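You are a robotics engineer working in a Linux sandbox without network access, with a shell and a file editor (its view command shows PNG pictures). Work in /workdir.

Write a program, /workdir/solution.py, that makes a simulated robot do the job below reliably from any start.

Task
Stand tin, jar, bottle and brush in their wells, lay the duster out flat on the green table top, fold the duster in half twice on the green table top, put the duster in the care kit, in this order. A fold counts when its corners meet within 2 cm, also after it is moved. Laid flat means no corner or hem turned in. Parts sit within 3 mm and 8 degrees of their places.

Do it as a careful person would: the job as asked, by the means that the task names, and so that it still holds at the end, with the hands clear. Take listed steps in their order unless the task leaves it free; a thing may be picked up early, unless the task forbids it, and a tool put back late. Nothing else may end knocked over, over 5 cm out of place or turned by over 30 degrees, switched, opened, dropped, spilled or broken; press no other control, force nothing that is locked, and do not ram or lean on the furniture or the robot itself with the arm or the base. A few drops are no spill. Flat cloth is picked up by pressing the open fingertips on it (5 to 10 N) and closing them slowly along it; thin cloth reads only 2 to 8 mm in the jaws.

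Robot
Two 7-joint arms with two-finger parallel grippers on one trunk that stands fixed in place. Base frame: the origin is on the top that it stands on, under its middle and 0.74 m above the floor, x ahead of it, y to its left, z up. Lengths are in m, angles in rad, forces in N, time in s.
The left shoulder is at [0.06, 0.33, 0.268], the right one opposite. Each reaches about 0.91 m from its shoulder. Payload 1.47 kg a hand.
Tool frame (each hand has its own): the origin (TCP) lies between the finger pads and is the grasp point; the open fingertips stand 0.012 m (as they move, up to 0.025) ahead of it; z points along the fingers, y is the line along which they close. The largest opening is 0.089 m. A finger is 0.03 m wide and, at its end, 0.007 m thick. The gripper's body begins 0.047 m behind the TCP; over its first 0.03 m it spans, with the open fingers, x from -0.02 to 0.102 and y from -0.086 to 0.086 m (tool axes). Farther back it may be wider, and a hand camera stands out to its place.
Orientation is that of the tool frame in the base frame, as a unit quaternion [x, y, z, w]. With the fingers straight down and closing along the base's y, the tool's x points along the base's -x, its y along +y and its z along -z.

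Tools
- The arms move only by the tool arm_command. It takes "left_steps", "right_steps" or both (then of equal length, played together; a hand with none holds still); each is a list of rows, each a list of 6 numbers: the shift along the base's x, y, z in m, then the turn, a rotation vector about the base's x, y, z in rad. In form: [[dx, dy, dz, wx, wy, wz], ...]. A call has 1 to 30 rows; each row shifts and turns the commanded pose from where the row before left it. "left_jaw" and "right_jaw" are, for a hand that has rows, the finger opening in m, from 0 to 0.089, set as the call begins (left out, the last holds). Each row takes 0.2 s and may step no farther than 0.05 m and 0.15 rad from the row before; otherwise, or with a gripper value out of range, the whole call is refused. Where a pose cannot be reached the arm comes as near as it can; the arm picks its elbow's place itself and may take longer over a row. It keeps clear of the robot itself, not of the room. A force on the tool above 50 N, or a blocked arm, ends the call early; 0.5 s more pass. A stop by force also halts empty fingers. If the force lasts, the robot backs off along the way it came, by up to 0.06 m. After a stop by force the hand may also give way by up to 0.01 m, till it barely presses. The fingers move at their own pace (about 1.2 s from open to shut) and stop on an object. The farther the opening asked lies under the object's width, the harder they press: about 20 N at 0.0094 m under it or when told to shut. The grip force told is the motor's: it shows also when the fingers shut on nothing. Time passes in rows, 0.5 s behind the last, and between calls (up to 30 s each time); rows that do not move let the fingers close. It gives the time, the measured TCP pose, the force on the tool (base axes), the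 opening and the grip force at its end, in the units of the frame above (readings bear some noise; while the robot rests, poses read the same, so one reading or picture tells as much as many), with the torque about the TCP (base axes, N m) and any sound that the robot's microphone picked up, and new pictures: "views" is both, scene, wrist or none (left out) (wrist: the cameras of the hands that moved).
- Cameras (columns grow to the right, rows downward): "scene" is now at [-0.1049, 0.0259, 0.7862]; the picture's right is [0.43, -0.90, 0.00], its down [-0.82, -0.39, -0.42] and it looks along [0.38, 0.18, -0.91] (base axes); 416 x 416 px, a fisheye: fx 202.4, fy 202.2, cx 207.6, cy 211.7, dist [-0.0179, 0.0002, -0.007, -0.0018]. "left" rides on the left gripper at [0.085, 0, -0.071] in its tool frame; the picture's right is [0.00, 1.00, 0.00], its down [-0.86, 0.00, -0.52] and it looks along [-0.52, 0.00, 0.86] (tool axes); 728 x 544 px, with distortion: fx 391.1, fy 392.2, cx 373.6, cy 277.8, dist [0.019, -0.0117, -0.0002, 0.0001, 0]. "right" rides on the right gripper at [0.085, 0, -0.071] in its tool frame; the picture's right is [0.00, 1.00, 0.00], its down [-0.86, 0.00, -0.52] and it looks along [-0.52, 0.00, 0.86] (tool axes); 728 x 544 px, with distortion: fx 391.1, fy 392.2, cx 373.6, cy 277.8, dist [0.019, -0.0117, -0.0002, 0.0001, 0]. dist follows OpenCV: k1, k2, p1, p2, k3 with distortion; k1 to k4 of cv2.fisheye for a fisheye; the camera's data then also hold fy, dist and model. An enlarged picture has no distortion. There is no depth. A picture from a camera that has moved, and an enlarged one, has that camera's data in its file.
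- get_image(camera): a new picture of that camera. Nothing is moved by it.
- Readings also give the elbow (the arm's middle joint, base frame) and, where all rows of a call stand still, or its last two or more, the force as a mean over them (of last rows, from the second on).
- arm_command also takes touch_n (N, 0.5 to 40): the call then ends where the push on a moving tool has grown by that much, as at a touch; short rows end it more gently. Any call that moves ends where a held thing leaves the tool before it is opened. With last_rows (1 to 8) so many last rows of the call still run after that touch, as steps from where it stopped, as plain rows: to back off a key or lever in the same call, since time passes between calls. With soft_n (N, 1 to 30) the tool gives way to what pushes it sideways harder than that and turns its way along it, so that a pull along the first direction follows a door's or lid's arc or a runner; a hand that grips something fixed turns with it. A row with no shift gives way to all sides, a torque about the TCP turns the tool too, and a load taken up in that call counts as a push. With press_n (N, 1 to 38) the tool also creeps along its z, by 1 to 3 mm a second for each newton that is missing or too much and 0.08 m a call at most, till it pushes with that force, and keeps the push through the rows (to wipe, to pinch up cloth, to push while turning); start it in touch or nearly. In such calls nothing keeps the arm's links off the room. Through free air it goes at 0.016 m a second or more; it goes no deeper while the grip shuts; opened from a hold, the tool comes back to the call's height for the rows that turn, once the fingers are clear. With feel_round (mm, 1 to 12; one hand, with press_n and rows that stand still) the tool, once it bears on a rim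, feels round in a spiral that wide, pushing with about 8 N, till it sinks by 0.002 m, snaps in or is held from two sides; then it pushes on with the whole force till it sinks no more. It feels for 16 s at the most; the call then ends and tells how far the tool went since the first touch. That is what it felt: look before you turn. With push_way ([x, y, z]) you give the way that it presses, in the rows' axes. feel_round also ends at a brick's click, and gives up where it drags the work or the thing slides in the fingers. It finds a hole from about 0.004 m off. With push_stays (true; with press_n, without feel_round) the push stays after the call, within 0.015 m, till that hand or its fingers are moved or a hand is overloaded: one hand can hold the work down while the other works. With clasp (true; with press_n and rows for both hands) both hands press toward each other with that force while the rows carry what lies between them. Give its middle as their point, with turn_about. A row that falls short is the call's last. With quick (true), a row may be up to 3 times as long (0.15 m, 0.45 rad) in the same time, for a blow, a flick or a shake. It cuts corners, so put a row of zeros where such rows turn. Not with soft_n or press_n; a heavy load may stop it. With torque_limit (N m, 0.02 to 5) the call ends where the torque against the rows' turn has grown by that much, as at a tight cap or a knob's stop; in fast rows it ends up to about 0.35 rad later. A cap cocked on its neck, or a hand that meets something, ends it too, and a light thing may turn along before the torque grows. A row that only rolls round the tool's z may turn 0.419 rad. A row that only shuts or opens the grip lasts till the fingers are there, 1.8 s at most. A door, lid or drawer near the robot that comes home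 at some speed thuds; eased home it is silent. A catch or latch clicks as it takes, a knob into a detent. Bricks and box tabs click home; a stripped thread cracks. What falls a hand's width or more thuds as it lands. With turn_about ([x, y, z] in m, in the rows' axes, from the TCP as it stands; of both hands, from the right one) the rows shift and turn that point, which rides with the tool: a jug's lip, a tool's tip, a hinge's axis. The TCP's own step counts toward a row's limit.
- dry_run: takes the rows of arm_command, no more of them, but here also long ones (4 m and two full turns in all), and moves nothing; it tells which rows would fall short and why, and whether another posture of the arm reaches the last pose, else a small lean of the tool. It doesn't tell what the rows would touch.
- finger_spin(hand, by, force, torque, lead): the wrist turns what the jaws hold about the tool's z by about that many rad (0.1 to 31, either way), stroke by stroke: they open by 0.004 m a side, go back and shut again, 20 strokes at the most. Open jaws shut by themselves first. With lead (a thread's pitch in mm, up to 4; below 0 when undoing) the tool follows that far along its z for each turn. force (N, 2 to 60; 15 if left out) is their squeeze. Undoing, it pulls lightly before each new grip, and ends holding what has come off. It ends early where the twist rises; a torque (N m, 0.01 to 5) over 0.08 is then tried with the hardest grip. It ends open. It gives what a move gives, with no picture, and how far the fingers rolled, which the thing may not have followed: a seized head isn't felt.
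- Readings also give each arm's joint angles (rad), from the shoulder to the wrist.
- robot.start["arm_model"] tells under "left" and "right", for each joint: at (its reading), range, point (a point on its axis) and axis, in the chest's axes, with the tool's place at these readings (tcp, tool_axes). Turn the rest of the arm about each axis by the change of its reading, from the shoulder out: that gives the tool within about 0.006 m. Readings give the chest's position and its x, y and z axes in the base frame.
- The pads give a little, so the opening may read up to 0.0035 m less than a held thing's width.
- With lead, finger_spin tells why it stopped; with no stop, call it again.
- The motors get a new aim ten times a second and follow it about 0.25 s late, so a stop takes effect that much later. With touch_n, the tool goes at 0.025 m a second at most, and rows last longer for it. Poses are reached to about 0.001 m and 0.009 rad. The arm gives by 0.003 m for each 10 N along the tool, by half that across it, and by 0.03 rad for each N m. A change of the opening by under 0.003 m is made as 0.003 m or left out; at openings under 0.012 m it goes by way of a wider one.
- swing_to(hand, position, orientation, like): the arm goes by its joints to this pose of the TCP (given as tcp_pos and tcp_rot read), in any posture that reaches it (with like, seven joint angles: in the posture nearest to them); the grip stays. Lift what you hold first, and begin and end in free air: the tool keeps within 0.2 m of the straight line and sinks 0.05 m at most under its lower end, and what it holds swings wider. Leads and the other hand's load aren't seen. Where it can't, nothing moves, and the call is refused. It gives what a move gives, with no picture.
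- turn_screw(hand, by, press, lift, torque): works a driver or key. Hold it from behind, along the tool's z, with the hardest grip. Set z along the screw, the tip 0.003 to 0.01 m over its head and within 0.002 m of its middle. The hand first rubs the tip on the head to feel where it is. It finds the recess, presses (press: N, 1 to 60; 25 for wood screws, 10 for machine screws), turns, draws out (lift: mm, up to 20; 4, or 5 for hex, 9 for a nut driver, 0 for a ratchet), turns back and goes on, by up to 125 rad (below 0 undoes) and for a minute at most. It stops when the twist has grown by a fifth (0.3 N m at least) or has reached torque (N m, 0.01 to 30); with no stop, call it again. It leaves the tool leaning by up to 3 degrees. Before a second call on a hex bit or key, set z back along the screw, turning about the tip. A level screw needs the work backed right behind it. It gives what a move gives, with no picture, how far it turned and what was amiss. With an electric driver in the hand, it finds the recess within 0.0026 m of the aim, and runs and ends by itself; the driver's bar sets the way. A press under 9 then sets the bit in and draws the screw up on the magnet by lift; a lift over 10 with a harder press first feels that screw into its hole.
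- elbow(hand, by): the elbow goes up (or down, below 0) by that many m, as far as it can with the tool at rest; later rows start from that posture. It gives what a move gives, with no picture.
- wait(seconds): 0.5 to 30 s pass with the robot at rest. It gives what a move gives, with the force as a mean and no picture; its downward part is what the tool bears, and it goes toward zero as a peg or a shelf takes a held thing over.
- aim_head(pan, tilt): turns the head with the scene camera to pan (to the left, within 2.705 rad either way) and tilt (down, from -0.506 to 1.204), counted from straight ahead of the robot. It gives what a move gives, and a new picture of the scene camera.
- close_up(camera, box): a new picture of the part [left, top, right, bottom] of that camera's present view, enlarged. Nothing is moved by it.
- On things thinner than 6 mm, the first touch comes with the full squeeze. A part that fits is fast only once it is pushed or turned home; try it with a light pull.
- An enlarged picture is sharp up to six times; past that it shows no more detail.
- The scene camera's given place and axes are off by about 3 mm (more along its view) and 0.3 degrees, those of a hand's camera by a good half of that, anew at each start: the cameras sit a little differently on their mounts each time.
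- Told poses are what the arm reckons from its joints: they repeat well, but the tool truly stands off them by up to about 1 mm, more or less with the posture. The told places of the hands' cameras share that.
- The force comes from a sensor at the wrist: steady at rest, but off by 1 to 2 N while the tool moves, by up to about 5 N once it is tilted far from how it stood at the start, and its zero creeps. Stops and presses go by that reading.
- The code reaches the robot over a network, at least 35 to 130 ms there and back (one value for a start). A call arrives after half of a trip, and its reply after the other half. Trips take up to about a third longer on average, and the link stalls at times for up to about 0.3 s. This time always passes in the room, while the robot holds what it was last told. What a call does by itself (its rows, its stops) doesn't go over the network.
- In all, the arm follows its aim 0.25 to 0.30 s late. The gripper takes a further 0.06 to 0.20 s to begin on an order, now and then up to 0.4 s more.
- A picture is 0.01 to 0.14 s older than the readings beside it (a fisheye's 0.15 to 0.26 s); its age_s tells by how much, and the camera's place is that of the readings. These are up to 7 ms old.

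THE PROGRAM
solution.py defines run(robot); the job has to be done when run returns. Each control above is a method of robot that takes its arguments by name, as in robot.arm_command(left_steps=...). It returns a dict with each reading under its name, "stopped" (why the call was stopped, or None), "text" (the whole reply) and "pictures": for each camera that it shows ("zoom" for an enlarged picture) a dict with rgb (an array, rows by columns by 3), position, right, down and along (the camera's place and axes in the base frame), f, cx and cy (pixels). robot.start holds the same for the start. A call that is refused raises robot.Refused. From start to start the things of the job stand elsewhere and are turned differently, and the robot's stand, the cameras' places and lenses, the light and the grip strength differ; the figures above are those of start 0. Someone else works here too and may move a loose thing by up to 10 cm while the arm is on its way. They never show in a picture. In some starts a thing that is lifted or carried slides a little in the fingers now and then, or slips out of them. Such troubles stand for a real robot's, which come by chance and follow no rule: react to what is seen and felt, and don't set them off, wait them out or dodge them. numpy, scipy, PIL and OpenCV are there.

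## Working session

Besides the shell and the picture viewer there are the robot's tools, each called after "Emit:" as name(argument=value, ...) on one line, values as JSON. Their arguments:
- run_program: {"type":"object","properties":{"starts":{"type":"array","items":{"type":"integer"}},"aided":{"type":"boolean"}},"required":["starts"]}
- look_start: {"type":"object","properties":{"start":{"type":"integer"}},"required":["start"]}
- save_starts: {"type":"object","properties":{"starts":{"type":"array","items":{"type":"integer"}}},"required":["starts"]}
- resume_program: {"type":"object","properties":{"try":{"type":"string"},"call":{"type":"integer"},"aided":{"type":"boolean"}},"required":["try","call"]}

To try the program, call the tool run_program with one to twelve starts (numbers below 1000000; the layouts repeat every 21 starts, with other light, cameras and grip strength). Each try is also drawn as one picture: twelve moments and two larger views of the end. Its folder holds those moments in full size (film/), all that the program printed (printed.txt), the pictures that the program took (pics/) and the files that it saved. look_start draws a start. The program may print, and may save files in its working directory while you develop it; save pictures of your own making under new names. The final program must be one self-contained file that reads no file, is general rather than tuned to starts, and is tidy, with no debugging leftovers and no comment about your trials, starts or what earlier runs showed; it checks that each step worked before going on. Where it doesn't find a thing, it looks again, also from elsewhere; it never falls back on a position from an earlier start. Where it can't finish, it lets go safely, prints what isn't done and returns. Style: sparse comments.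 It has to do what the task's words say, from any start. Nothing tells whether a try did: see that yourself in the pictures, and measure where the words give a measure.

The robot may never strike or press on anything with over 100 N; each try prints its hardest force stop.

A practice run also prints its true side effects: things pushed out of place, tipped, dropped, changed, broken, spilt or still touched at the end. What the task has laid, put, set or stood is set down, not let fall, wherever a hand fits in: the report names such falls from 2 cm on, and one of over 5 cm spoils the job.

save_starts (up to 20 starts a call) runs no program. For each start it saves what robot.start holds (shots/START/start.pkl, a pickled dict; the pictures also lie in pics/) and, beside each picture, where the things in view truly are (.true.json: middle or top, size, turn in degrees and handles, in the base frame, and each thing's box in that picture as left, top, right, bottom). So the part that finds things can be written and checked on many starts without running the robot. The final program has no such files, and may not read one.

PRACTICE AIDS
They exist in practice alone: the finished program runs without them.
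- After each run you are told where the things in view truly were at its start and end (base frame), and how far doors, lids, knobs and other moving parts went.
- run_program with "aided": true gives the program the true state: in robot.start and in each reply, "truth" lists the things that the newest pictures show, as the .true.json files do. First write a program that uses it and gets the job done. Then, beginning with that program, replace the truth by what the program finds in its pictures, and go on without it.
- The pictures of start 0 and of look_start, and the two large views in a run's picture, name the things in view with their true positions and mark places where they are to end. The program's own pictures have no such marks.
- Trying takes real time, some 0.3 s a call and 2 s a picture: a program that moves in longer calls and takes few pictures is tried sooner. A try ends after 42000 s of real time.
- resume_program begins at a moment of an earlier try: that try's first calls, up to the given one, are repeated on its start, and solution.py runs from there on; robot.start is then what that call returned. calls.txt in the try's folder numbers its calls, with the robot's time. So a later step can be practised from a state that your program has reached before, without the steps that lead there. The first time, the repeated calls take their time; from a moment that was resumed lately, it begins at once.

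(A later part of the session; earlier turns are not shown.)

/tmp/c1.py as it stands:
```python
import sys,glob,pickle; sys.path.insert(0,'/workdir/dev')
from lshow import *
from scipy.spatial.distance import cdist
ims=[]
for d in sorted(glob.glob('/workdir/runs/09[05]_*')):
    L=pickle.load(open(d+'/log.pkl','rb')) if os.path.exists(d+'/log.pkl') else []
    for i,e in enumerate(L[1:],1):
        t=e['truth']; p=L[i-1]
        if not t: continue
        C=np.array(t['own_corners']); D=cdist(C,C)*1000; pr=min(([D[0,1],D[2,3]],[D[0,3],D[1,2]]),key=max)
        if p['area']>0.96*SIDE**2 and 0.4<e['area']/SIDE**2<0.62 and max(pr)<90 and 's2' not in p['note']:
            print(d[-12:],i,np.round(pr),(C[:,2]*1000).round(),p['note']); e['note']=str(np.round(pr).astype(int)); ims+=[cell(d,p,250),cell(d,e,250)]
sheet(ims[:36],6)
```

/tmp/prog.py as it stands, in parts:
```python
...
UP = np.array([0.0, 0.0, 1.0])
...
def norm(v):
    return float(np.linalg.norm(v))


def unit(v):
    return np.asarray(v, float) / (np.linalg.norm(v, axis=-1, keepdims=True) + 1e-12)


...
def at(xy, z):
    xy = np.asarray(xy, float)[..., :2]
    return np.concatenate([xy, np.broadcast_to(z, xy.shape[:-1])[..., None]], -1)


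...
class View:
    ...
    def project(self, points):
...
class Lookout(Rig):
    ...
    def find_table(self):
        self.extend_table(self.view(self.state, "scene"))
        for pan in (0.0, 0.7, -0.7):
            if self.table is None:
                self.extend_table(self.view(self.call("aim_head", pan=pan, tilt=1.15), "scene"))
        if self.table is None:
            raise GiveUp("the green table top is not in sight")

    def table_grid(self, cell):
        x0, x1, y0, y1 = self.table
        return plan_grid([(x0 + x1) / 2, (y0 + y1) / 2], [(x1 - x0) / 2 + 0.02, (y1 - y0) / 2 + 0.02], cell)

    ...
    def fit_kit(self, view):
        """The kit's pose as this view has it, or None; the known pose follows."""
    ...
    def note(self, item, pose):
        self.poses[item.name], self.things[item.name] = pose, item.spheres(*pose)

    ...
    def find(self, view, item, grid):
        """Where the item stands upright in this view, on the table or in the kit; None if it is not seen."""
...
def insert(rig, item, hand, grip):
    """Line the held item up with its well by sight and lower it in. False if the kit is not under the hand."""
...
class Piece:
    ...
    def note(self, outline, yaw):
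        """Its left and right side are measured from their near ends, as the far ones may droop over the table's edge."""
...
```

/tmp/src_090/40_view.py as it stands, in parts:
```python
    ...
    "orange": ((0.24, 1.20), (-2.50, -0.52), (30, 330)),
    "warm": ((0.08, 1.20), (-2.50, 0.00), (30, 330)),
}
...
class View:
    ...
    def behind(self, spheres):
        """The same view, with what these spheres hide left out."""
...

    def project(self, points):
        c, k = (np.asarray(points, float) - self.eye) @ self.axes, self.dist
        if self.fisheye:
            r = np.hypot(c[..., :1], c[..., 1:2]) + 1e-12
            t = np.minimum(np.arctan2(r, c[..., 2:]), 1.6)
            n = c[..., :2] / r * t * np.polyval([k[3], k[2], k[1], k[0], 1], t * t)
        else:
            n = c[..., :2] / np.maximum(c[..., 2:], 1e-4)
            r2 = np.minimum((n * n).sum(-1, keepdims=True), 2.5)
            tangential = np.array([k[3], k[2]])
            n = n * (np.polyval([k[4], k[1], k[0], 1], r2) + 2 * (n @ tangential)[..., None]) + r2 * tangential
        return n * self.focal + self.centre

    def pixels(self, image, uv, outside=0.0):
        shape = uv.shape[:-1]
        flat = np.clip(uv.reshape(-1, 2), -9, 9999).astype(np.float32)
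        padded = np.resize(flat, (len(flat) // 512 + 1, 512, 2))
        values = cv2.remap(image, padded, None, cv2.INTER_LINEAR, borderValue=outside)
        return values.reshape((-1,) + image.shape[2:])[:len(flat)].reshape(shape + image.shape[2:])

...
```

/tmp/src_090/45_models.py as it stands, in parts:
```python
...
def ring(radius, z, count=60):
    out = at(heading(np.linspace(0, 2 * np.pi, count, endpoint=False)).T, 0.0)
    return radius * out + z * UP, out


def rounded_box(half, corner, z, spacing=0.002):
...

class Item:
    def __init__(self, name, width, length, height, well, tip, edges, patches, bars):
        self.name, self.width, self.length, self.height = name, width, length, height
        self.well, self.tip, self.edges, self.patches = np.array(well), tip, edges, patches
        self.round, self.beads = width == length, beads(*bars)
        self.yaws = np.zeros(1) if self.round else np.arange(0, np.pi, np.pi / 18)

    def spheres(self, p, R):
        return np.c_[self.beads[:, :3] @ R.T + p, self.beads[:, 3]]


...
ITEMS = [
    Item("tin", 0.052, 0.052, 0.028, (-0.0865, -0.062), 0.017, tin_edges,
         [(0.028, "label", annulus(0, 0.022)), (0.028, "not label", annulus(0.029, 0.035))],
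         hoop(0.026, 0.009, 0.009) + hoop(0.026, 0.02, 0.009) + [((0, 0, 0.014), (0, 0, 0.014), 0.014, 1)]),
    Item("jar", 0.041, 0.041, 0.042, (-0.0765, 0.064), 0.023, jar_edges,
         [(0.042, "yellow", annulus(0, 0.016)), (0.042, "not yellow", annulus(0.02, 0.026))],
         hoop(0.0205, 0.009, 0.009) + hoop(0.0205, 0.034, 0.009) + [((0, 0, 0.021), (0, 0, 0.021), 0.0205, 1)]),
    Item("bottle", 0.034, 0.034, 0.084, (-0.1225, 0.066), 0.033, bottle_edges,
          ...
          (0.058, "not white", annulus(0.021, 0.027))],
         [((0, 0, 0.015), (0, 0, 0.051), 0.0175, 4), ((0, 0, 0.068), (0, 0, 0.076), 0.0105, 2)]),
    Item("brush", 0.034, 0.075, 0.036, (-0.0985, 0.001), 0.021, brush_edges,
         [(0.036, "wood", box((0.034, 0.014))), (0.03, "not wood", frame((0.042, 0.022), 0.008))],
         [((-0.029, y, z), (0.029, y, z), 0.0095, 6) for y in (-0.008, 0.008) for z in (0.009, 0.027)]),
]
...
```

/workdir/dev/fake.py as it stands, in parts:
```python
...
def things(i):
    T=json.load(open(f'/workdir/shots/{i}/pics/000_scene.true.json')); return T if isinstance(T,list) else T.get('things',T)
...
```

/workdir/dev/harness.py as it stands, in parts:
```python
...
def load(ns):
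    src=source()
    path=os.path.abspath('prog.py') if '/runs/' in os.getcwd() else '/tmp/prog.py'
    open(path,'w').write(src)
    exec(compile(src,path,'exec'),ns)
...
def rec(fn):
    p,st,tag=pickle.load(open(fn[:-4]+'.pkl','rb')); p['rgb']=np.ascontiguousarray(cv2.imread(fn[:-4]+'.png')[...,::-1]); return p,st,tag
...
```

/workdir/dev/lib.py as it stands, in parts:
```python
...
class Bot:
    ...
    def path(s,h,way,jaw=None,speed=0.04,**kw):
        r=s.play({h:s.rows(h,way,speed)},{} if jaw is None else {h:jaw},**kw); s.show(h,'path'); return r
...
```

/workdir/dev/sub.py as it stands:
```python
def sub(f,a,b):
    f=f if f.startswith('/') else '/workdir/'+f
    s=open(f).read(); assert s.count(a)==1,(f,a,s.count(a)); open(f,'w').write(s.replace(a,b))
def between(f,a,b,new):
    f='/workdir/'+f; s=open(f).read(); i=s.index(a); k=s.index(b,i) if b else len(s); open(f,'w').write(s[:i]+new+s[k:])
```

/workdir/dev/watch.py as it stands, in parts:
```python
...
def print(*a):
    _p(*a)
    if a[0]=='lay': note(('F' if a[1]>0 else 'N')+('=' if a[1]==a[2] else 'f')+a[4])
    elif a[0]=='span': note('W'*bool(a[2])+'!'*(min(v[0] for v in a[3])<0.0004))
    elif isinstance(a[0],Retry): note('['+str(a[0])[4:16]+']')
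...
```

```bash
cd /workdir; cat dev/stats.py dev/watch.py dev/c1.py dev/t1.py dev/sum.py dev/tip.py; cat dev/harness.py 2>/dev/null || cat harness.py; ls; ls tries 2>/dev/null | tail -5
```

```text
import sys; sys.path.insert(0,'/workdir/dev')
import harness,traceback,time; harness.load(globals()); exec(open('/workdir/dev/watch.py').read())
LIMIT=4200
def run(robot):
    robot,g=start(robot); g.find_table(); t0=time.time(); say=lambda *a:(print(*a),_bp(*a)); import builtins; _bp=lambda *a:None
    def stage(label):
        LOG[-1]['stage']=label; save()
    f0=is_folded
    def folded(o,size,play):
        label='strip' if size[1]>0.2 else 'tray' if box(TRAY_HALF,TRAY)(local(o.centre,g.kit)) else 'packet'
        C=corners(robot); d=cdist(C,C); err=min(max(d[0,1],d[2,3]),max(d[0,3],d[1,2])) if label=='strip' else d.max()
        print('CHECK',label,'n=',robot.n,meet(robot),'excess',((o.size()-size)*1000).round(),'fill',round(o.area/np.prod(size),2),f0(o,size,play))
        LOG[-1].update(stage=label,size=size,err=err); note(f'{label} {err*1000:.0f}')
        return err<0.03 and label!='tray'
    globals()['is_folded']=folded
    l0=flatten
    def flat(rig,anew=False):
        if time.time()-t0>LIMIT: raise GiveUp('time')
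        o=l0(rig,anew); stage('flat'); print('FLAT n=',robot.n,(sides_of(corners(robot))*1000).round(),round(time.time()-t0)); return o
    globals()['flatten']=flat
    o0=overlook
    def look(rig,*a):
        if time.time()-t0>LIMIT+900: raise GiveUp('time')
        return o0(rig,*a)
    globals()['overlook']=look
    h0=hang_and_lay
    def hang(rig,errands,outline,way,force,reach):
        reach=reach*(rig.chance.random()<0.5); ok=h0(rig,errands,outline,way,force,reach)
        if ok: print('SLING',way.round(2),reach,robot.n); LOG[-1].update(way=way,reach=reach); save()
        return ok
    globals()['hang_and_lay']=hang
    try:
        try:
            for item in ITEMS: stand(g,item)
        except GiveUp as e: print('GIVEUP',e)
        print('items done n=',robot.n); robot.tag='cloth'; g.berth=0.008
        g.park('right'); g.calibrate('left',np.array([min(g.kit[0],0.4),max(g.kit[1]+0.06,-0.1)]))
        put_away(g)
    except GiveUp as e: print('GIVEUP',e)
    except Exception: print('CRASH',traceback.format_exc()[-600:].replace('\n',' '))
# wraps the cloth steps to log what they saw and chose
import pickle, os
harness.quiet(globals())
LOG=[]
def _truth(rig):
    try: return rig.robot.thing('duster')
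    except Exception: return None
def _wrap():
    G=globals(); o0=G['overlook']
    def overlook(rig,*a,**k):
        o=o0(rig,*a,**k); t=_truth(rig); cam=[c for c in rig.state['pictures']][0]
        LOG.append(dict(kit=rig.kit,table=rig.table,mask=np.packbits(o.mask),grid=(o.grid[0,0],o.mask.shape),pic=f'rec/{rig.robot.n:03d}_{cam}.png',n=rig.robot.n,rim=o.rim,area=o.area,corners=[(c.point,c.inward,c.quality) for c in o.corners],truth=t,marks=[],note=''))
        print(f'look n={rig.robot.n} area {o.area/SIDE**2:.3f} sides',(sides_of(o.quad())*1000).round().astype(int),t and t['lies_open'],((o.shortfalls()*1000).round(),(o.widths().min(1)*1000).round(),(o.widths().max(1)*1000).round()) if o.area>0.9*SIDE**2 else ''); save(); return o
    G['overlook']=overlook
    p0=G['pinch']
    def pinch(rig,slides,force,*a,**k):
        if LOG: LOG[-1]['marks']+=[(h,tips(rig,h)[:2]) for h in slides]
        r=p0(rig,slides,force,*a,**k); print('pinched n=',rig.robot.n,[rig.opening(h) for h in slides]); note(' '.join(f'{h[0]}{rig.opening(h)*1000:.1f}'+'w'*(rig.state[h+'_finger_force']<12) for h in slides)); return r
    G['pinch']=pinch
    d0=G['spread']
    def spread(rig,*a):
        ok=d0(rig,*a)
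        if not ok: note('x')
        return ok
    G['spread']=spread
    t0=G['tighten']
    def tighten(rig,*a):
        s=t0(rig,*a); note(f's{s*1000:.0f}'); return s
    G['tighten']=tighten
_p=print
def print(*a):
    _p(*a)
    if a[0]=='lay': note(('F' if a[1]>0 else 'N')+('=' if a[1]==a[2] else 'f')+a[4])
    elif a[0]=='span': note('W'*bool(a[2])+'!'*(min(v[0] for v in a[3])<0.0004))
    elif isinstance(a[0],Retry): note('['+str(a[0])[4:16]+']')
def note(s):
    if LOG: LOG[-1]['note']+=' '+s; save()
def save(): pickle.dump(LOG,open('log.pkl','wb'))
_wrap()
def start(robot):
    robot=harness.Spy(robot); g=Lookout(robot); return robot,g
def resumed(robot):
    """A rig for a resumed try, with the items in their wells."""
    import json
    robot,g=start(robot); robot.tag='cloth'; i=int(os.getcwd().split('start')[-1])%21
    f=pickle.load(open(f'/workdir/shots/{i}/start.pkl','rb')); st=g.state; g.state=f; g.find_table(); g.state=st
    T=json.load(open(f'/workdir/shots/{i}/pics/000_scene.true.json')); T=T if isinstance(T,list) else T.get('things',T)
    k=[t for t in T if t['name']=='care kit' and 'centre' in t][0]; g.kit=np.r_[k['centre'][:2],np.radians(k['yaw'])]
    for it in ITEMS: g.filled.add(it.name); g.note(it,upright(placed(it.well,g.kit),g.kit[2],WELL_FLOOR))
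    return robot,g
def snap(g,*cams):
    keep=g.state.get('pictures')
    for c in cams: g.call('get_image',camera=c)
    g.state['pictures']=keep
def zoom(g,pt,half=45):
    v=g.look('scene'); u=v.project(np.array(pt)); g.call('close_up',camera='scene',box=[int(u[0]-half),int(u[1]-half),int(u[0]+half),int(u[1]+half)])
def corners(robot): return np.array(robot.thing('duster')['own_corners'])
def true_pair(o,robot,which):
    C=corners(robot)[:,:2]; k=np.argsort(C[:,0]); k=k[:2] if which=='near' else k[2:] if which=='far' else which
    return [min(o.corners,key=lambda c:norm(c.point-C[i])) for i in k]
def meet(robot):
    C=corners(robot); d=cdist(C,C)*1000
    pairs=min(([d[0,1],d[2,3]],[d[0,3],d[1,2]]),key=max)
    return f'pairs {np.round(pairs).astype(int).tolist()} all {d.max():.0f} top {robot.thing("duster")["top_z"]}'
def check(g,label,h=0.36):
    o=measure(g,h); r=cv2.minAreaRect(o.rim.astype(np.float32))[1]; m=meet(g.robot)
    print(label,'n=',g.robot.n,m,'box',np.round(np.array(r)*1000)); note(m[6:].split(' top')[0].replace(' ','')); return o
def stage(g,label,hands):
    snap(g,'scene'); p=np.mean([tips(g,h) for h in hands],0)
    print(label,np.round(p*1000).astype(int).tolist(),str(np.round((corners(g.robot)-at(p,0))*1000).astype(int).tolist()).replace(' ',''),(sides_of(corners(g.robot))*1000).round(),[round(float(g.aims[h][1][2,0]),2) for h in hands])
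def stepwise():
    def hang_and_lay(rig,errands,outline,way,force,reach):
        if not errands or not get_ready(rig,errands): return False
        stage(rig,'over',HANDS); take_up(rig,errands,force,tries=2); stage(rig,'pinch',HANDS); S=stops_of(errands)
        play(rig,*S[3:-5],step=0.02); stage(rig,'hang',HANDS)
        play(rig,*S[-5:-1],step=0.02)
        rig.cloth=np.mean([tips(rig,h)[:2] for h in HANDS],0)[None]-0.055*way; tip_over(rig,way,reach); return True
    globals()['hang_and_lay']=hang_and_lay
def rel(g,label,pic=False,half=40):
    p=np.mean([tips(g,h) for h in HANDS],0)
    if pic: zoom(g,p*[1,1,0.5]+[-0.02,0,0],half)
    else: snap(g,'scene')
    print(label,np.round(p*1000).astype(int).tolist(),str(np.round((corners(g.robot)-at(p,0))*1000).astype(int).tolist()).replace(' ',''))
def both(g,d,step=0.02,**k):
    play(g,{h:(g.aims[h][0]+d,g.aims[h][1]) for h in HANDS},step=step,**k)
def wzoom(g,hand,pt,half=0.03):
    v=g.look(hand); u=v.project(np.array(pt)); h=half*v.focal[0]/norm(pt-v.eye)
    g.call('close_up',camera=hand,box=[int(max(0,u[0]-h)),int(max(0,u[1]-h)),int(min(727,u[0]+h)),int(min(543,u[1]+h))])
def cs(g,label):
    snap(g,'scene'); C=corners(g.robot); print(label,str(np.round(C*1000).astype(int).tolist()).replace(' ',''),(sides_of(C)*1000).round())
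def pair_stops(g,way,path):
    """rigid pair from where it is: (centre xy, z, roll)"""
    mid=np.mean([tips(g,h) for h in HANDS],0); base=g.__dict__.setdefault('base',None) or {h:(g.aims[h][0]-mid,g.aims[h][1]) for h in HANDS}; g.base=base
    S=[]
    for xy,z,roll in path:
        T=turned(at(roll*perp(way),0.0)); S.append({h:(at(np.array(xy),z)+T@base[h][0],T@base[h][1]) for h in HANDS})
    return S
def withdraw(g,jaw=0.02):
    g.glide({h:[(g.aims[h][0]-d*g.aims[h][1][:,2]+z*UP,g.aims[h][1]) for d,z in ((0,0),(0,0),(0.01,0),(0.02,0),(0.035,0),(0.06,0.01),(0.08,0.03))] for h in HANDS},{h:jaw for h in HANDS})
def wipe_in(g,y,roll=0.55,top=0.17):
    X=g.table[1]; way=np.array([-1.,0]); g.base=None
    S=pair_stops(g,way,[((X+0.015,y),top,roll),((X+0.01,y),0.06,roll),((X-0.05,y),0.03,roll),((X-0.17,y),0.016,roll),((X-0.19,y),0.012,roll)])
    play(g,*S[:2],step=0.02); rel(g,'beyond'); play(g,*S[2:],step=0.02); rel(g,'landed'); withdraw(g); g.cloth=np.array([[X-0.13,y]])
def mm(v): return str(np.round(np.array(v)*1000).astype(int).tolist()).replace(' ','')
def rep(g,label,way=None):
    C=corners(g.robot); D3=cdist(C,C)*1000; D2=cdist(C[:,:2],C[:,:2])*1000
    if D2.max()>150:
        pr=min(([(0,1),(2,3)],[(0,3),(1,2)]),key=lambda p:max(D2[a] for a in p)); s=' '.join(f'{a}{b}:{D2[a,b]:.0f}/{D3[a,b]:.0f}{mm(C[a]-C[b])}' for a,b in pr)
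    else: s=f'{D2.max():.0f}/{D3.max():.0f} {mm(C-C.mean(0)*[1,1,0])}'
    print(label,s,'top',g.robot.thing('duster')['top_z']); note(label+' '+s.split(' [')[0][:30]); return C
def seen(g,label,h=0.33):
    o=measure(g,h); rep(g,label+mm(o.size())); return o
import sys; sys.path.insert(0,'/workdir/dev')
import harness,traceback,time; harness.load(globals()); exec(open('/workdir/dev/watch.py').read())
def st(g,label,*cams):
    snap(g,*(cams or ('scene',))); print(label,'n',g.robot.n,mm(corners(g.robot)),'tips',mm([tips(g,h) for h in HANDS]),mm([g.opening(h)*10 for h in HANDS]))
_t=Scoop.take
def _take(s):
    ok=_t(s); st(s.rig,f'took {s.hand} tilt {s.tilt} edge {s.rig.edge:.4f} {ok}'); return ok
Scoop.take=_take
_s=slip_out
def slip_out(g,hands):
    st(g,'down'); _s(g,hands); st(g,'off')
_c=convey
def convey(g,*stops,step=0.03):
    if len(stops[0])==2: return _c(g,*stops,step=step)
    for k in range(0,len(stops),2): _c(g,*stops[k:k+2],step=step); st(g,f'pack{k}','scene')
def run(robot):
    robot,g=resumed(robot); g.berth=0.008; g.cloth=np.array([[0.45,0.12]])
    g.mounts={'left':np.array([1.1,-0.2,-5,-0.4,-1.2,-0.8])/1000,'right':np.array([0.6,-0.8,0.9,2,0,-0.1])/1000}
    try:
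        overlook(g); o=overlook(g); side=np.median(o.widths()); print('side',side,g.edges,mm(o.frame()),mm(corners(robot)))
        persist(g,Piece(g,o,0.0),fold,side,True); o=seen(g,'F1',0.39)
        persist(g,Piece(g,o,-np.pi/2),fold,side,False); o=seen(g,'F2',0.32)
        persist(g,Piece(g,o,-np.pi/2),pack,side); o=seen(g,'tray',0.32); print(mm(local(corners(robot),g.kit)-TRAY),g.edges)
    except Exception: print('CRASH',traceback.format_exc()[-900:].replace('\n',' '))
import sys; sys.path.insert(0,'/workdir/dev')
import harness,traceback,time; harness.load(globals()); exec(open('/workdir/dev/watch.py').read())
_w=wipe_hem
def wipe_hem(g,m,yaw):
    print('wipe',round(yaw,2),mm(corners(g.robot))); return _w(g,m,yaw)
def run(robot):
    robot,g=resumed(robot); g.berth=0.008; g.cloth=np.array([[0.45,0.12]])
    try:
        overlook(g); o=overlook(g); o,flat=tidy(g,o,0); print(flat,mm(corners(robot)),g.edges)
    except Exception: print('CRASH',traceback.format_exc()[-900:].replace('\n',' '))
import sys,glob,pickle,numpy as np,re
SIDE=0.289
for d in sorted(glob.glob(f'/workdir/runs/{sys.argv[1]}_start*'),key=lambda d:int(d.split('start')[-1])):
    try: L=pickle.load(open(d+'/log.pkl','rb'))
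    except Exception: L=[]
    T=open(d+'/trace.txt').read()
    s=' '.join(f"{e['area']/SIDE**2*100:.0f}"+(e['note'].replace('  ',' ') if len(sys.argv)>2 else ''.join(re.findall(r' ([NF])=',e['note'])))+('*' if e.get('stage')=='flat' else '') for e in L)
    print(d.split('start')[-1],s,'|',' '.join(re.findall(r'## ((?:GIVEUP|CRASH).{0,60})',T)),set(re.findall(r'(\w+ \w+ leant on something, up to \d+)',T)) or '')
import sys,glob,re; sys.path.insert(0,'/workdir/dev')
import harness,cv2,numpy as np
harness.load(globals())
T=[]
for d,name in (('060_start1','brush'),('061_start8','tin'),('090_start112','tin'),('090_start118','bottle'),('095_start126','tin'),('095_start131','tin'),('095_start133','tin'),('095_start137','tin')):
    tr=open(f'/workdir/runs/{d}/trace.txt').read(); i=tr.index(f'## the {name} slipped'); n=int(re.findall(r'\n\[(\d+) ',tr[:i])[-1])
    fs=[f for f in sorted(glob.glob(f'/workdir/runs/{d}/rec/*.png')) if int(f.split('/')[-1][:3])>n][:2]
    for f in fs:
        p,st,_=harness.rec(f); v=View(p); t=[t for t in st['truth'] if name in t['name']]
        if not t: print(d,'not in view'); T.append(np.zeros((300,300,3),np.uint8)); continue
        t=t[0]; print(d,f[-13:],{k:v_ for k,v_ in t.items() if k not in('box',)}); u=v.project(np.array(t['centre'])); h=int(0.07*391/norm(v.eye-t['centre']))
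        im=cv2.getRectSubPix(p['rgb'][...,::-1].copy(),(2*h,2*h),tuple(map(float,u))); im=cv2.resize(im,(300,300),interpolation=cv2.INTER_CUBIC); cv2.putText(im,d,(2,14),0,0.5,(255,255,255),1); T.append(im)
T+=[T[0]*0]*(-len(T)%6); cv2.imwrite('/workdir/viz/m.png',np.vstack([np.hstack(T[i:i+6]) for i in range(0,len(T),6)]))
"""Loads the program from src/ and wraps the robot to log and record."""
import glob, pickle, time, sys, os
import numpy as np, cv2
np.set_printoptions(precision=4, suppress=True, linewidth=170)
def source():
    return ''.join(open(f).read() for f in sorted(glob.glob('/workdir/src/*.py')))
def load(ns):
    src=source()
    path=os.path.abspath('prog.py') if '/runs/' in os.getcwd() else '/tmp/prog.py'
    open(path,'w').write(src)
    exec(compile(src,path,'exec'),ns)
class Spy:
    def __init__(s,robot,loud=False):
        s.loud=loud; s.robot=robot; s.Refused=robot.Refused; s.start=dict(robot.start); s.n=0; s.t0=time.time(); s.tag=''; s.truth=s.start.get('truth'); s.last=s.start; s.k=0
        if 'arm_model' not in s.start:
            s.start['arm_model']=pickle.load(open('/workdir/shots/0/start.pkl','rb'))['arm_model']
        os.makedirs('rec',exist_ok=True)
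    def __getattr__(s,name):
        def f(**kw):
            try: r=getattr(s.robot,name)(**kw)
            except s.Refused as e:
                open('trace.txt','a').write(f'   REFUSED {name} {str(e)[:300]}\n'); raise
            s.n+=1; s.last={**s.last,**r}
            if r.get('truth'): s.truth=r['truth']
            extra=[l for l in r['text'].split('\n') if not l.startswith(('clock','left_','right_','chest','head','hardest','stops so','left joints','right joints'))]
            hs=[h for h in('left','right') if h+'_steps' in kw or kw.get('hand')==h]
            opts={k:(round(v,4) if isinstance(v,float) else v) for k,v in kw.items() if k not in('left_steps','right_steps','like','position','orientation','hand','box')}
            msg=f"[{s.n} t={r.get('clock')} {time.time()-s.t0:.0f}s] {name} {opts}"
            for h in hs:
                if h+'_tcp_pos' in r: msg+=f" {h[0].upper()} n={len(kw.get(h+'_steps',[]))} p={r[h+'_tcp_pos']} F={r[h+'_contact_force']} o={r[h+'_opening']}/{r[h+'_finger_force']}"
            if extra and name not in('get_image','close_up'): msg+='\n      > '+' | '.join(extra).replace("the force on the tool changed by as much as was asked; the commanded pose now lies on the row's line, as far along as the tool got","touch")[:400]
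            for c,p in r.get('pictures',{}).items():
                s.k+=1; fn=f'rec/{s.n:03d}_{c}'
                cv2.imwrite(fn+'.png',p['rgb'][...,::-1])
                pickle.dump(({k:v for k,v in p.items() if k!='rgb'},{k:v for k,v in s.last.items() if k not in('pictures','text','arm_model')},s.tag),open(fn+'.pkl','wb'))
                for t in r.get('truth',[]):
                    if t['name']=='duster' and s.tag.startswith('cloth'): msg+=f"\n      cloth {t['own_corners']} open {t['lies_open']} top {t['top_z']} "+str({k:v for k,v in t.items() if k not in('own_corners','lies_open','top_z','name','corners','centre','box')})
            (print(msg,flush=True) if s.loud else 0); open('trace.txt','a').write(msg+'\n'+''.join(f"      q{h[0]} {r.get(h+'_joint angles')}\n" for h in hs))
            return r
        return f
    def thing(s,name):
        return next(t for t in s.truth if name in t['name'])
def rec(fn):
    p,st,tag=pickle.load(open(fn[:-4]+'.pkl','rb')); p['rgb']=np.ascontiguousarray(cv2.imread(fn[:-4]+'.png')[...,::-1]); return p,st,tag
def quiet(ns):
    def p(*a): open('trace.txt','a').write('## '+' '.join(str(x) for x in a)+'\n')
    ns['print']=p
dev
pics
runs
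shots
solution.py
src
start0
viz
```

```bash
cd /workdir; python dev/tip.py 2>&1 | cut -c1-260
```

```text
060_start1 114_right.png {'name': 'horsehair brush', 'centre': [0.187, -0.087, 0.017], 'size': [0.034, 0.075, 0.036], 'yaw': -60.0, 'tilt': 90, 'foot_top_z': [0.0, 0.034]}
060_start1 116_right.png {'name': 'horsehair brush', 'centre': [0.187, -0.087, 0.017], 'size': [0.034, 0.075, 0.036], 'yaw': -60.0, 'tilt': 90, 'foot_top_z': [0.0, 0.034]}
061_start8 028_right.png {'name': 'balm tin', 'centre': [0.248, -0.083, 0.025], 'size': [0.052, 0.052, 0.028], 'yaw': -104.0, 'tilt': 84, 'foot_top_z': [-0.006, 0.057]}
061_start8 030_right.png {'name': 'balm tin', 'centre': [0.248, -0.083, 0.025], 'size': [0.052, 0.052, 0.028], 'yaw': -104.0, 'tilt': 84, 'foot_top_z': [-0.006, 0.057]}
090_start112 021_right.png {'name': 'balm tin', 'centre': [0.296, -0.279, 0.025], 'size': [0.052, 0.052, 0.028], 'yaw': -132.0, 'tilt': 84, 'foot_top_z': [-0.012, 0.063]}
090_start112 023_right.png {'name': 'balm tin', 'centre': [0.296, -0.279, 0.025], 'size': [0.052, 0.052, 0.028], 'yaw': -132.0, 'tilt': 84, 'foot_top_z': [-0.012, 0.063]}
090_start118 089_right.png {'name': 'lotion bottle', 'centre': [0.316, -0.358, 0.017], 'size': [0.034, 0.034, 0.084], 'yaw': -165.0, 'tilt': 90, 'foot_top_z': [0.0, 0.034]}
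090_start118 091_right.png {'name': 'lotion bottle', 'centre': [0.316, -0.358, 0.017], 'size': [0.034, 0.034, 0.084], 'yaw': -165.0, 'tilt': 90, 'foot_top_z': [0.0, 0.034]}
095_start126 024_right.png {'name': 'balm tin', 'centre': [0.43, -0.147, 0.031], 'size': [0.052, 0.052, 0.028], 'yaw': 173.0, 'tilt': 39, 'foot_top_z': [0.001, 0.06]}
095_start126 026_right.png {'name': 'balm tin', 'centre': [0.43, -0.147, 0.031], 'size': [0.052, 0.052, 0.028], 'yaw': 173.0, 'tilt': 39, 'foot_top_z': [0.001, 0.06]}
095_start131 020_right.png {'name': 'balm tin', 'centre': [0.302, -0.033, 0.014], 'size': [0.052, 0.052, 0.028], 'yaw': 4.0, 'tilt': 0, 'foot_top_z': [0.0, 0.028]}
095_start131 022_right.png {'name': 'balm tin', 'centre': [0.302, -0.033, 0.014], 'size': [0.052, 0.052, 0.028], 'yaw': 4.0, 'tilt': 0, 'foot_top_z': [0.0, 0.028]}
095_start133 022_right.png {'name': 'balm tin', 'centre': [0.307, -0.236, 0.014], 'size': [0.052, 0.052, 0.028], 'yaw': -13.0, 'tilt': 0, 'foot_top_z': [0.0, 0.028]}
095_start133 024_right.png {'name': 'balm tin', 'centre': [0.307, -0.236, 0.014], 'size': [0.052, 0.052, 0.028], 'yaw': -13.0, 'tilt': 0, 'foot_top_z': [0.0, 0.028]}
095_start137 022_right.png {'name': 'balm tin', 'centre': [0.469, -0.244, 0.019], 'size': [0.052, 0.052, 0.028], 'yaw': 4.0, 'tilt': 0, 'foot_top_z': [0.005, 0.033]}
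095_start137 024_right.png {'name': 'balm tin', 'centre': [0.469, -0.244, 0.019], 'size': [0.052, 0.052, 0.028], 'yaw': 4.0, 'tilt': 0, 'foot_top_z': [0.005, 0.033]}
```

View /workdir/viz/m.png

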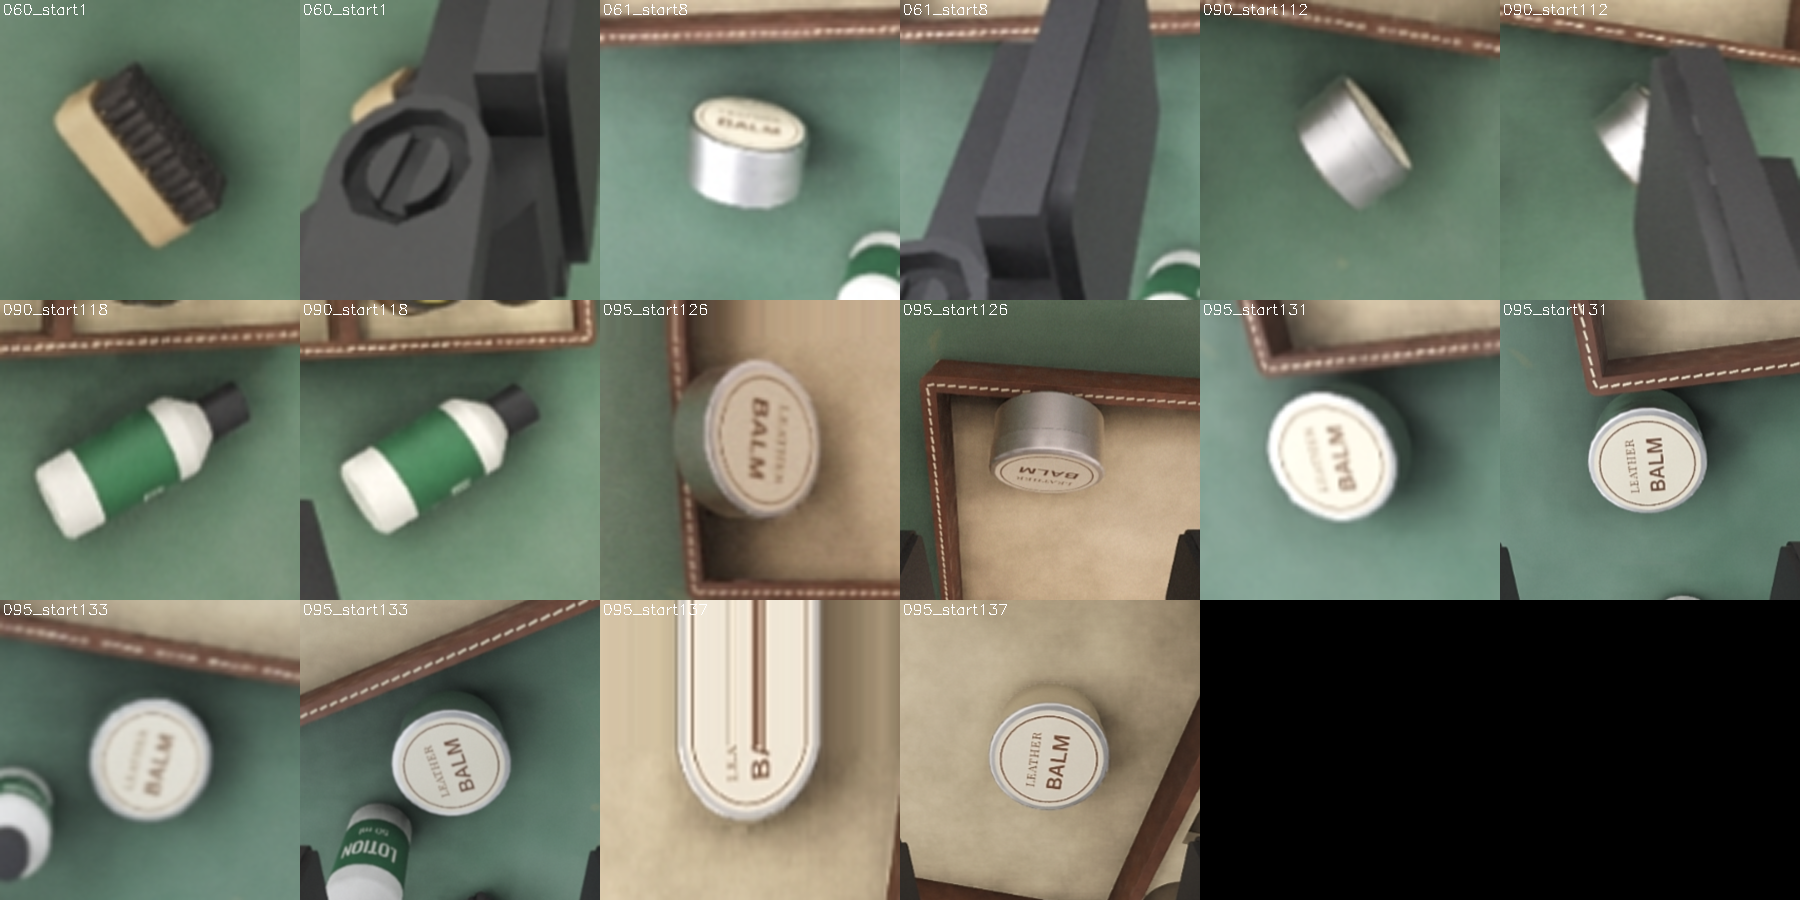

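```bash
cd /workdir; for d in 060_start1 061_start8 090_start112 090_start118 095_start126; do echo $d $(ls runs/$d/rec/*.png | xargs -n1 basename | sed 's/.png//' | tr '\n' ' ' | cut -c1-900); grep -n "slipped" runs/$d/trace.txt | head -3; done
cat > dev/j1.py <<'E'
import sys,glob,re; sys.path.insert(0,'/workdir/dev')
import harness,cv2,numpy as np
harness.load(globals())
T=[]
for f in sorted(glob.glob('/workdir/runs/095_start13[01]/rec/0[0-9][0-9]_right.png')):
    p,st,_=harness.rec(f); v=View(p)
    for t in st['truth']:
        if 'jar' in t['name'] and 'centre' in t and t['centre'][2]<0.025:
            d=v.eye-t['centre']; u=v.project(np.array(t['centre']))
            if norm(d)<0.2 and norm(d[:2])>0.6*d[2] and 60<u[0]<660 and 60<u[1]<480:
                h=int(0.04*391/norm(d)); im=cv2.getRectSubPix(p['rgb'][...,::-1].copy(),(2*h,2*h),tuple(map(float,u))); T.append(cv2.resize(im,(300,300)))
T=T[::max(1,len(T)//4)][:4]; cv2.imwrite('/workdir/viz/m.png',np.hstack(T))
E
python dev/j1.py
```

```text
060_start1 003_right 005_right 007_right 009_right 011_right 014_right 016_right 018_right 020_right 022_right 024_right 026_right 032_right 034_right 036_right 039_right 041_right 048_right 050_right 053_right 055_right 057_right 059_right 061_right 066_right 068_right 070_right 073_right 075_right 078_right 080_right 082_right 087_right 089_right 091_right 094_right 096_right 103_right 105_right 108_right 110_right 114_right 116_right 118_right 120_right 123_left 126_right 128_right 130_right 132_right 134_right 136_right 139_left 142_right 144_right 146_right 148_right 150_right 152_right 155_left 158_right 160_right 162_right 164_right 166_right 168_right 171_left 174_right 176_right 178_right 180_right 182_right 184_right 187_left 190_right 192_right 194_right 196_right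 198_right 200_right 203_left 206_right 208_right
222:## the brush slipped from the fingers
061_start8 003_right 005_right 007_right 009_right 011_right 014_right 017_right 019_right 022_right 024_right 028_right 030_right 032_right 034_right 037_left 040_right 042_right 044_right 046_right 048_right 050_right 053_left 056_right 058_right 060_right 062_right 064_right 066_right 069_left 072_right 074_right 076_right 078_right 080_right 082_right 085_left 088_right 090_right 092_right 094_right 096_right 098_right 101_left 104_right 106_right 108_right 110_right 112_right 114_right 117_left 120_right 122_right
47:## the tin slipped from the fingers
090_start112 004_right 006_right 008_right 010_right 012_right 015_right 017_right 021_right 023_right 025_right 027_right 030_left 033_right 035_right 037_right 039_right 041_right 043_right 046_left 049_right 051_right 053_right 055_right 057_right 059_right 062_left 065_right 067_right 069_right 071_right 073_right 075_right 078_left 081_right 083_right 085_right 087_right 089_right 091_right 094_left 097_right 099_right 101_right 103_right 105_right 107_right 110_left 113_right 115_right 117_right 119_right 121_right 123_right 126_left 129_right 131_right 136_left 138_left 140_left 146_left 175_left 209_left 232_left 252_left 279_left 299_left 320_left 348_left 377_left 401_left 419_left 445_left 473_left 489_left 522_left 553_left 555_left 588_left 590_left 620_left 653_left 676_left 703_left 705_left 728_left 756_left 782_left 809_left 833_left 851_left 875_left 892_left
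35:## the tin slipped from the fingers
090_start118 003_right 005_right 007_right 009_right 011_right 014_right 016_right 020_right 022_right 025_right 027_right 029_right 031_right 033_right 035_right 040_right 042_right 044_right 047_right 049_right 051_right 053_right 055_right 057_right 062_right 064_right 066_right 069_right 071_right 078_right 080_right 083_right 085_right 089_right 091_right 093_right 095_right 098_left 101_right 103_right 105_right 107_right 109_right 111_right 114_left 117_right 119_right 121_right 123_right 125_right 127_right 130_left 133_right 135_right 137_right 139_right 141_right 143_right 146_left 149_right 151_right 153_right 155_right 157_right 159_right 162_left 165_right 167_right 169_right 171_right 173_right 175_right 178_left 181_right 183_right 190_left 192_left 194_left 198_left 217_left 243_left 277_left 308_left 311_left 334_left 362_left 379_left 398_left 416_left 458_left 484_left 514_left 552
33:## the tin slipped from the fingers
172:## the bottle slipped from the fingers
095_start126 007_right 009_right 011_right 013_right 015_right 018_right 020_right 024_right 026_right 028_right 030_right 032_right 034_right 036_right 038_right 040_right 042_right 044_right 046_right 048_right 050_right 052_right 057_left 061_left 063_left 067_left 088_left 157_left 182_left 215_left 254_left 256_left 284_left 312_left 353_left 388_left 390_left 411_left 435_left 457_left 495_left 544_left 575_left 603_left 631_left 657_left
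41:## the tin slipped from the fingers
```

View /workdir/viz/m.png

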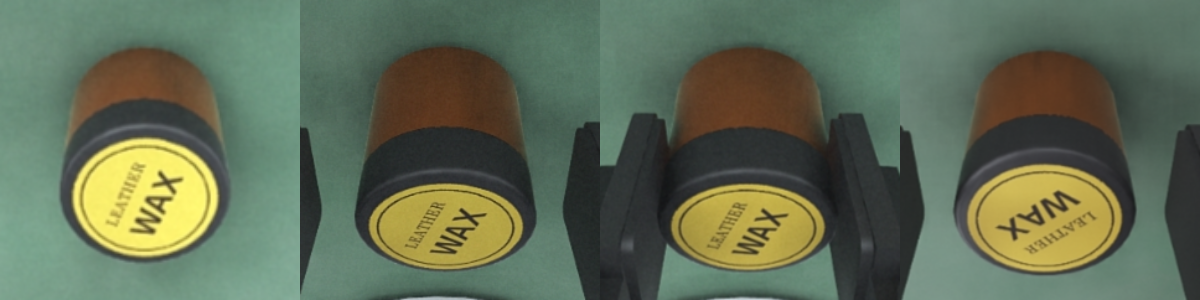

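```bash
cd /workdir; cp -r src /tmp/src_before_topple; cat > /tmp/e1.py <<'E'
import sys; sys.path.insert(0,'/workdir/dev')
from sub import *
sub('src/40_view.py','''    "warm": (''','''    "metal": ((-0.09, 0.12), (-0.10, 0.20), (55, 330)),
    "paper": ((-0.07, 0.18), (-0.34, -0.04), (110, 330)),
    "warm": (''')
sub('src/40_view.py','''    def project(self, points):''','''    def contrast(self, name):
        """Above zero where this colour stands out, below zero where the table, the kit or the cloth shows instead."""
        usual = np.max([self.colour(other) for other in ("table", "cream", "well", "leather", "orange")], 0)
        return (self.colour(name) - usual) * self.clear

    def project(self, points):''')
sub('src/45_models.py','''class Item:
    def __init__(self, name, width, length, height, well, tip, edges, patches, bars):''','''def skin_of(outline, profile):
    """Facets (colour, middles, area vectors) of a thing whose sections are one outline, scaled; from the foot's middle up."""
    skin = []
    for start, (scale, z, colour) in zip([(0, 0)] + profile, profile):
        length = np.hypot((scale - start[0]) * outline[:, 1].max(), z - start[1])
        rows = np.linspace(start[:2], (scale, z), 2 + int(length / 0.007))
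        mesh = at(rows[:, :1, None] * outline, rows[:, 1:])
        beside = np.roll(mesh, -1, 1)
        middles = (mesh[1:] + mesh[:-1] + beside[1:] + beside[:-1]) / 4
        areas = np.cross(beside[1:] - mesh[:-1], mesh[1:] - beside[:-1]) / 2
        skin.append((colour, middles.reshape(-1, 3), areas.reshape(-1, 3)))
    return skin


class Item:
    def __init__(self, name, width, length, height, well, tip, edges, patches, bars, profile):''')
sub('src/45_models.py','''np.pi / 18)

    def spheres''','''np.pi / 18)
        outline = ring(width / 2, 0.0, 20)[0] if self.round else rounded_box((length / 2, width / 2), 0.008, 0.0, 0.008)[0]
        self.skin, self.middle = skin_of(outline[:, :2], profile), height / 2 * UP

    def spheres''')
sub('src/45_models.py','''0.014, 1)]),''','''0.014, 1)],
         [(1, 0, "metal"), (1, 0.028, "metal"), (0.9, 0.028, "metal"), (0, 0.028, "paper")]),''')
sub('src/45_models.py','''0.0205, 1)]),''','''0.0205, 1)],
         [(1, 0, "amber"), (1, 0.03, "amber"), (1, 0.042, "black"), (0.84, 0.042, "black"), (0, 0.042, "yellow")]),''')
sub('src/45_models.py','''0.0105, 2)]),''','''0.0105, 2)],
         [(1, 0, "white"), (1, 0.016, "white"), (1, 0.05, "band"), (1, 0.057, "white"), (0.55, 0.068, "white"),
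          (0.55, 0.084, "black"), (0, 0.084, "black")]),''')
sub('src/45_models.py','''for z in (0.009, 0.027)]),''','''for z in (0.009, 0.027)],
         [(0.94, 0, "black"), (0.94, 0.018, "black"), (1, 0.018, "tan"), (1, 0.036, "tan"), (0, 0.036, "tan")]),''')
E
python /tmp/e1.py
cat > src/55_toppled.py <<'E'
class Search:
    """Finds an item however it lies, by how well its coloured surface covers several views."""

    def __init__(self, rig, item, views):
        others = [s for name, spheres in rig.things.items() if name != item.name for s in spheres]
        self.rig, self.item, self.views = rig, item, [view.behind(others) for view in views]
        self.maps = [{colour: view.contrast(colour) for colour, _, _ in item.skin} for view in self.views]

    def cover(self, middles, turns):
        """For each pose, the area that agrees less the area that does not, as a mean over the views."""
        total = 0.0
        for colour, points, areas in self.item.skin:
            world, normals = (points - self.item.middle) @ turns.transpose(0, 2, 1) + middles[:, None], areas @ turns.transpose(0, 2, 1)
            # Bare metal mirrors the table unless it faces up.
            normals *= (colour != "metal") | (unit(normals)[..., 2:] > 0.4)
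            for view, maps in zip(self.views, self.maps):
                shown = (normals @ unit(view.eye - middles)[..., None])[..., 0]
                values = np.zeros(shown.shape)
                values[shown > 0] = view.pixels(maps[colour], view.project(world[shown > 0]))
                total += (shown * values).sum(1)
        return total / len(self.views)

    def climb(self, middles, turns, spreads):
        """The best pose that is reached by random steps from any of these, and its cover."""
        rows = np.arange(len(middles))
        for spread in spreads:
            steps = self.rig.chance.normal(0, spread, (len(rows), 14, 6)) * np.linspace(0, 1, 14)[:, None]
            middles = middles[:, None] + steps[..., :3]
            turns = Rotation.from_rotvec(40 * steps[..., 3:].reshape(-1, 3)).as_matrix().reshape(-1, 14, 3, 3) @ turns[:, None]
            covers = self.cover(middles.reshape(-1, 3), turns.reshape(-1, 3, 3)).reshape(-1, 14)
            middles, turns = middles[rows, covers.argmax(1)], turns[rows, covers.argmax(1)]
        best = covers.max(1).argmax()
        return (middles[best] - turns[best] @ self.item.middle, turns[best]), covers.max()

    def refine(self, pose):
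        return self.climb(np.tile(pose[0] + pose[1] @ self.item.middle, (4, 1)), np.tile(pose[1], (4, 1, 1)), np.geomspace(0.003, 0.0005, 20))

    def best(self):
        grid = self.rig.table_grid(0.004)
        heat = sum(view.pixels(np.max(list(maps.values()), 0), view.project(at(grid, 0.025))) for view, maps in zip(self.views, self.maps))
        heat = ndimage.gaussian_filter(heat, 3)
        peaks = heat == ndimage.maximum_filter(heat, 11)
        spots = grid[peaks][np.argsort(-heat[peaks])[:6]]
        middles = np.repeat(at(spots, 0.025), 400, 0) + self.rig.chance.normal(0, 0.007, (400 * len(spots), 3))
        turns = Rotation.from_quat(self.rig.chance.normal(size=(len(middles), 4))).as_matrix()
        keep = np.argsort(-self.cover(middles, turns))[:24]
        return self.refine(self.climb(middles[keep], turns[keep], np.geomspace(0.012, 0.002, 12))[0])


E
cat > dev/tp1.py <<'E'
import sys,glob,re,time,pickle; sys.path.insert(0,'/workdir/dev')
import harness,cv2,numpy as np
harness.load(globals())
class Fake:
    def __init__(s,st): s.start=st
def rig_for(i):
    g=Lookout(Fake(pickle.load(open(f'/workdir/shots/{i%21}/start.pkl','rb')))); g.find_table(); return g
def views_of(g,fs):
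    V=[]
    for f in fs:
        p,st,_=harness.rec(f); g.state.update(st); cam=f.split('_')[-1][:-4]; V.append(g.view({'pictures':{cam:p}},cam)); V[-1].raw=p['rgb']; V[-1].truth=st.get('truth',[])
    return V
def overlay(v,item,pose,label=''):
    c=pose[0]+pose[1]@item.middle; u=v.project(c); h=max(10,int(0.06*391/norm(v.eye-c)))
    if not(0<u[0]<727 and 0<u[1]<543): return np.zeros((200,200,3),np.uint8)
    im=cv2.resize(cv2.getRectSubPix(v.raw[...,::-1].copy(),(2*h,2*h),tuple(map(float,u))),(200,200),interpolation=cv2.INTER_CUBIC)
    for col,P,A in item.skin:
        W=P@pose[1].T+pose[0]; s=(A@pose[1].T)@(v.eye-c)>0
        for q in (v.project(W[s])-u)*100/h+100: cv2.circle(im,tuple(q.round().astype(int).tolist()),1,{'paper':(0,0,255),'black':(255,0,255),'yellow':(0,0,255),'band':(0,255,255)}.get(col,(255,0,0)),-1)
    cv2.putText(im,label,(2,14),0,0.45,(255,255,255),1); return im
if __name__=='__main__':
  rows=[]
  for d,name,n in (('060_start1','brush',114),('061_start8','tin',28),('090_start112','tin',21),('090_start118','bottle',89),('095_start126','tin',24),('061_start8','jar',28),('090_start112','bottle',21),('090_start112','brush',21)):
    g=rig_for(int(d.split('start')[1])); fs=[f for f in sorted(glob.glob(f'/workdir/runs/{d}/rec/*.png')) if int(f.split('/')[-1][:3])>=n][:7]
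    V=views_of(g,fs); item=[i for i in ITEMS if i.name==name][0]; g.fit_kit(V[0])
    for it in ITEMS:
        if it is not item:
            pose=g.find(V[0],it,g.table_grid(0.002))
            if pose: g.note(it,pose)
    t0=time.time(); pose,cov=Search(g,item,V).best(); t=[t for v in V for t in v.truth if name in t['name'] and 'centre' in t][0]
    print(d,name,'cover',round(cov*1e6),'err',((pose[0]+pose[1]@item.middle-t['centre'])*1000).round(),'tilt',round(np.degrees(np.arccos(pose[1][2,2]))),t.get('tilt'),round(time.time()-t0,1),'s')
    rows.append(np.hstack([overlay(v,item,pose,d) for v in V]))
  cv2.imwrite('/workdir/viz/m.png',np.vstack(rows))
E
python dev/tp1.py
```

```text
060_start1 brush cover 1758 err [ 153. -361.   15.] tilt 54 90 1.9 s
061_start8 tin cover 692 err [360. 202. -10.] tilt 114 84 0.7 s
090_start112 tin cover 765 err [330.  41.  12.] tilt 55 84 0.7 s
090_start118 bottle cover 1172 err [-11.  17.  -6.] tilt 88 90 1.4 s
095_start126 tin cover 1284 err [-555.  546.   -9.] tilt 114 39 0.7 s
061_start8 jar cover 160 err [-446.  774.  -15.] tilt 70 0 1.0 s
090_start112 bottle cover 424 err [348. -47.   1.] tilt 110 0 1.3 s
090_start112 brush cover 963 err [441.  67.  35.] tilt 127 0 2.0 s
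```

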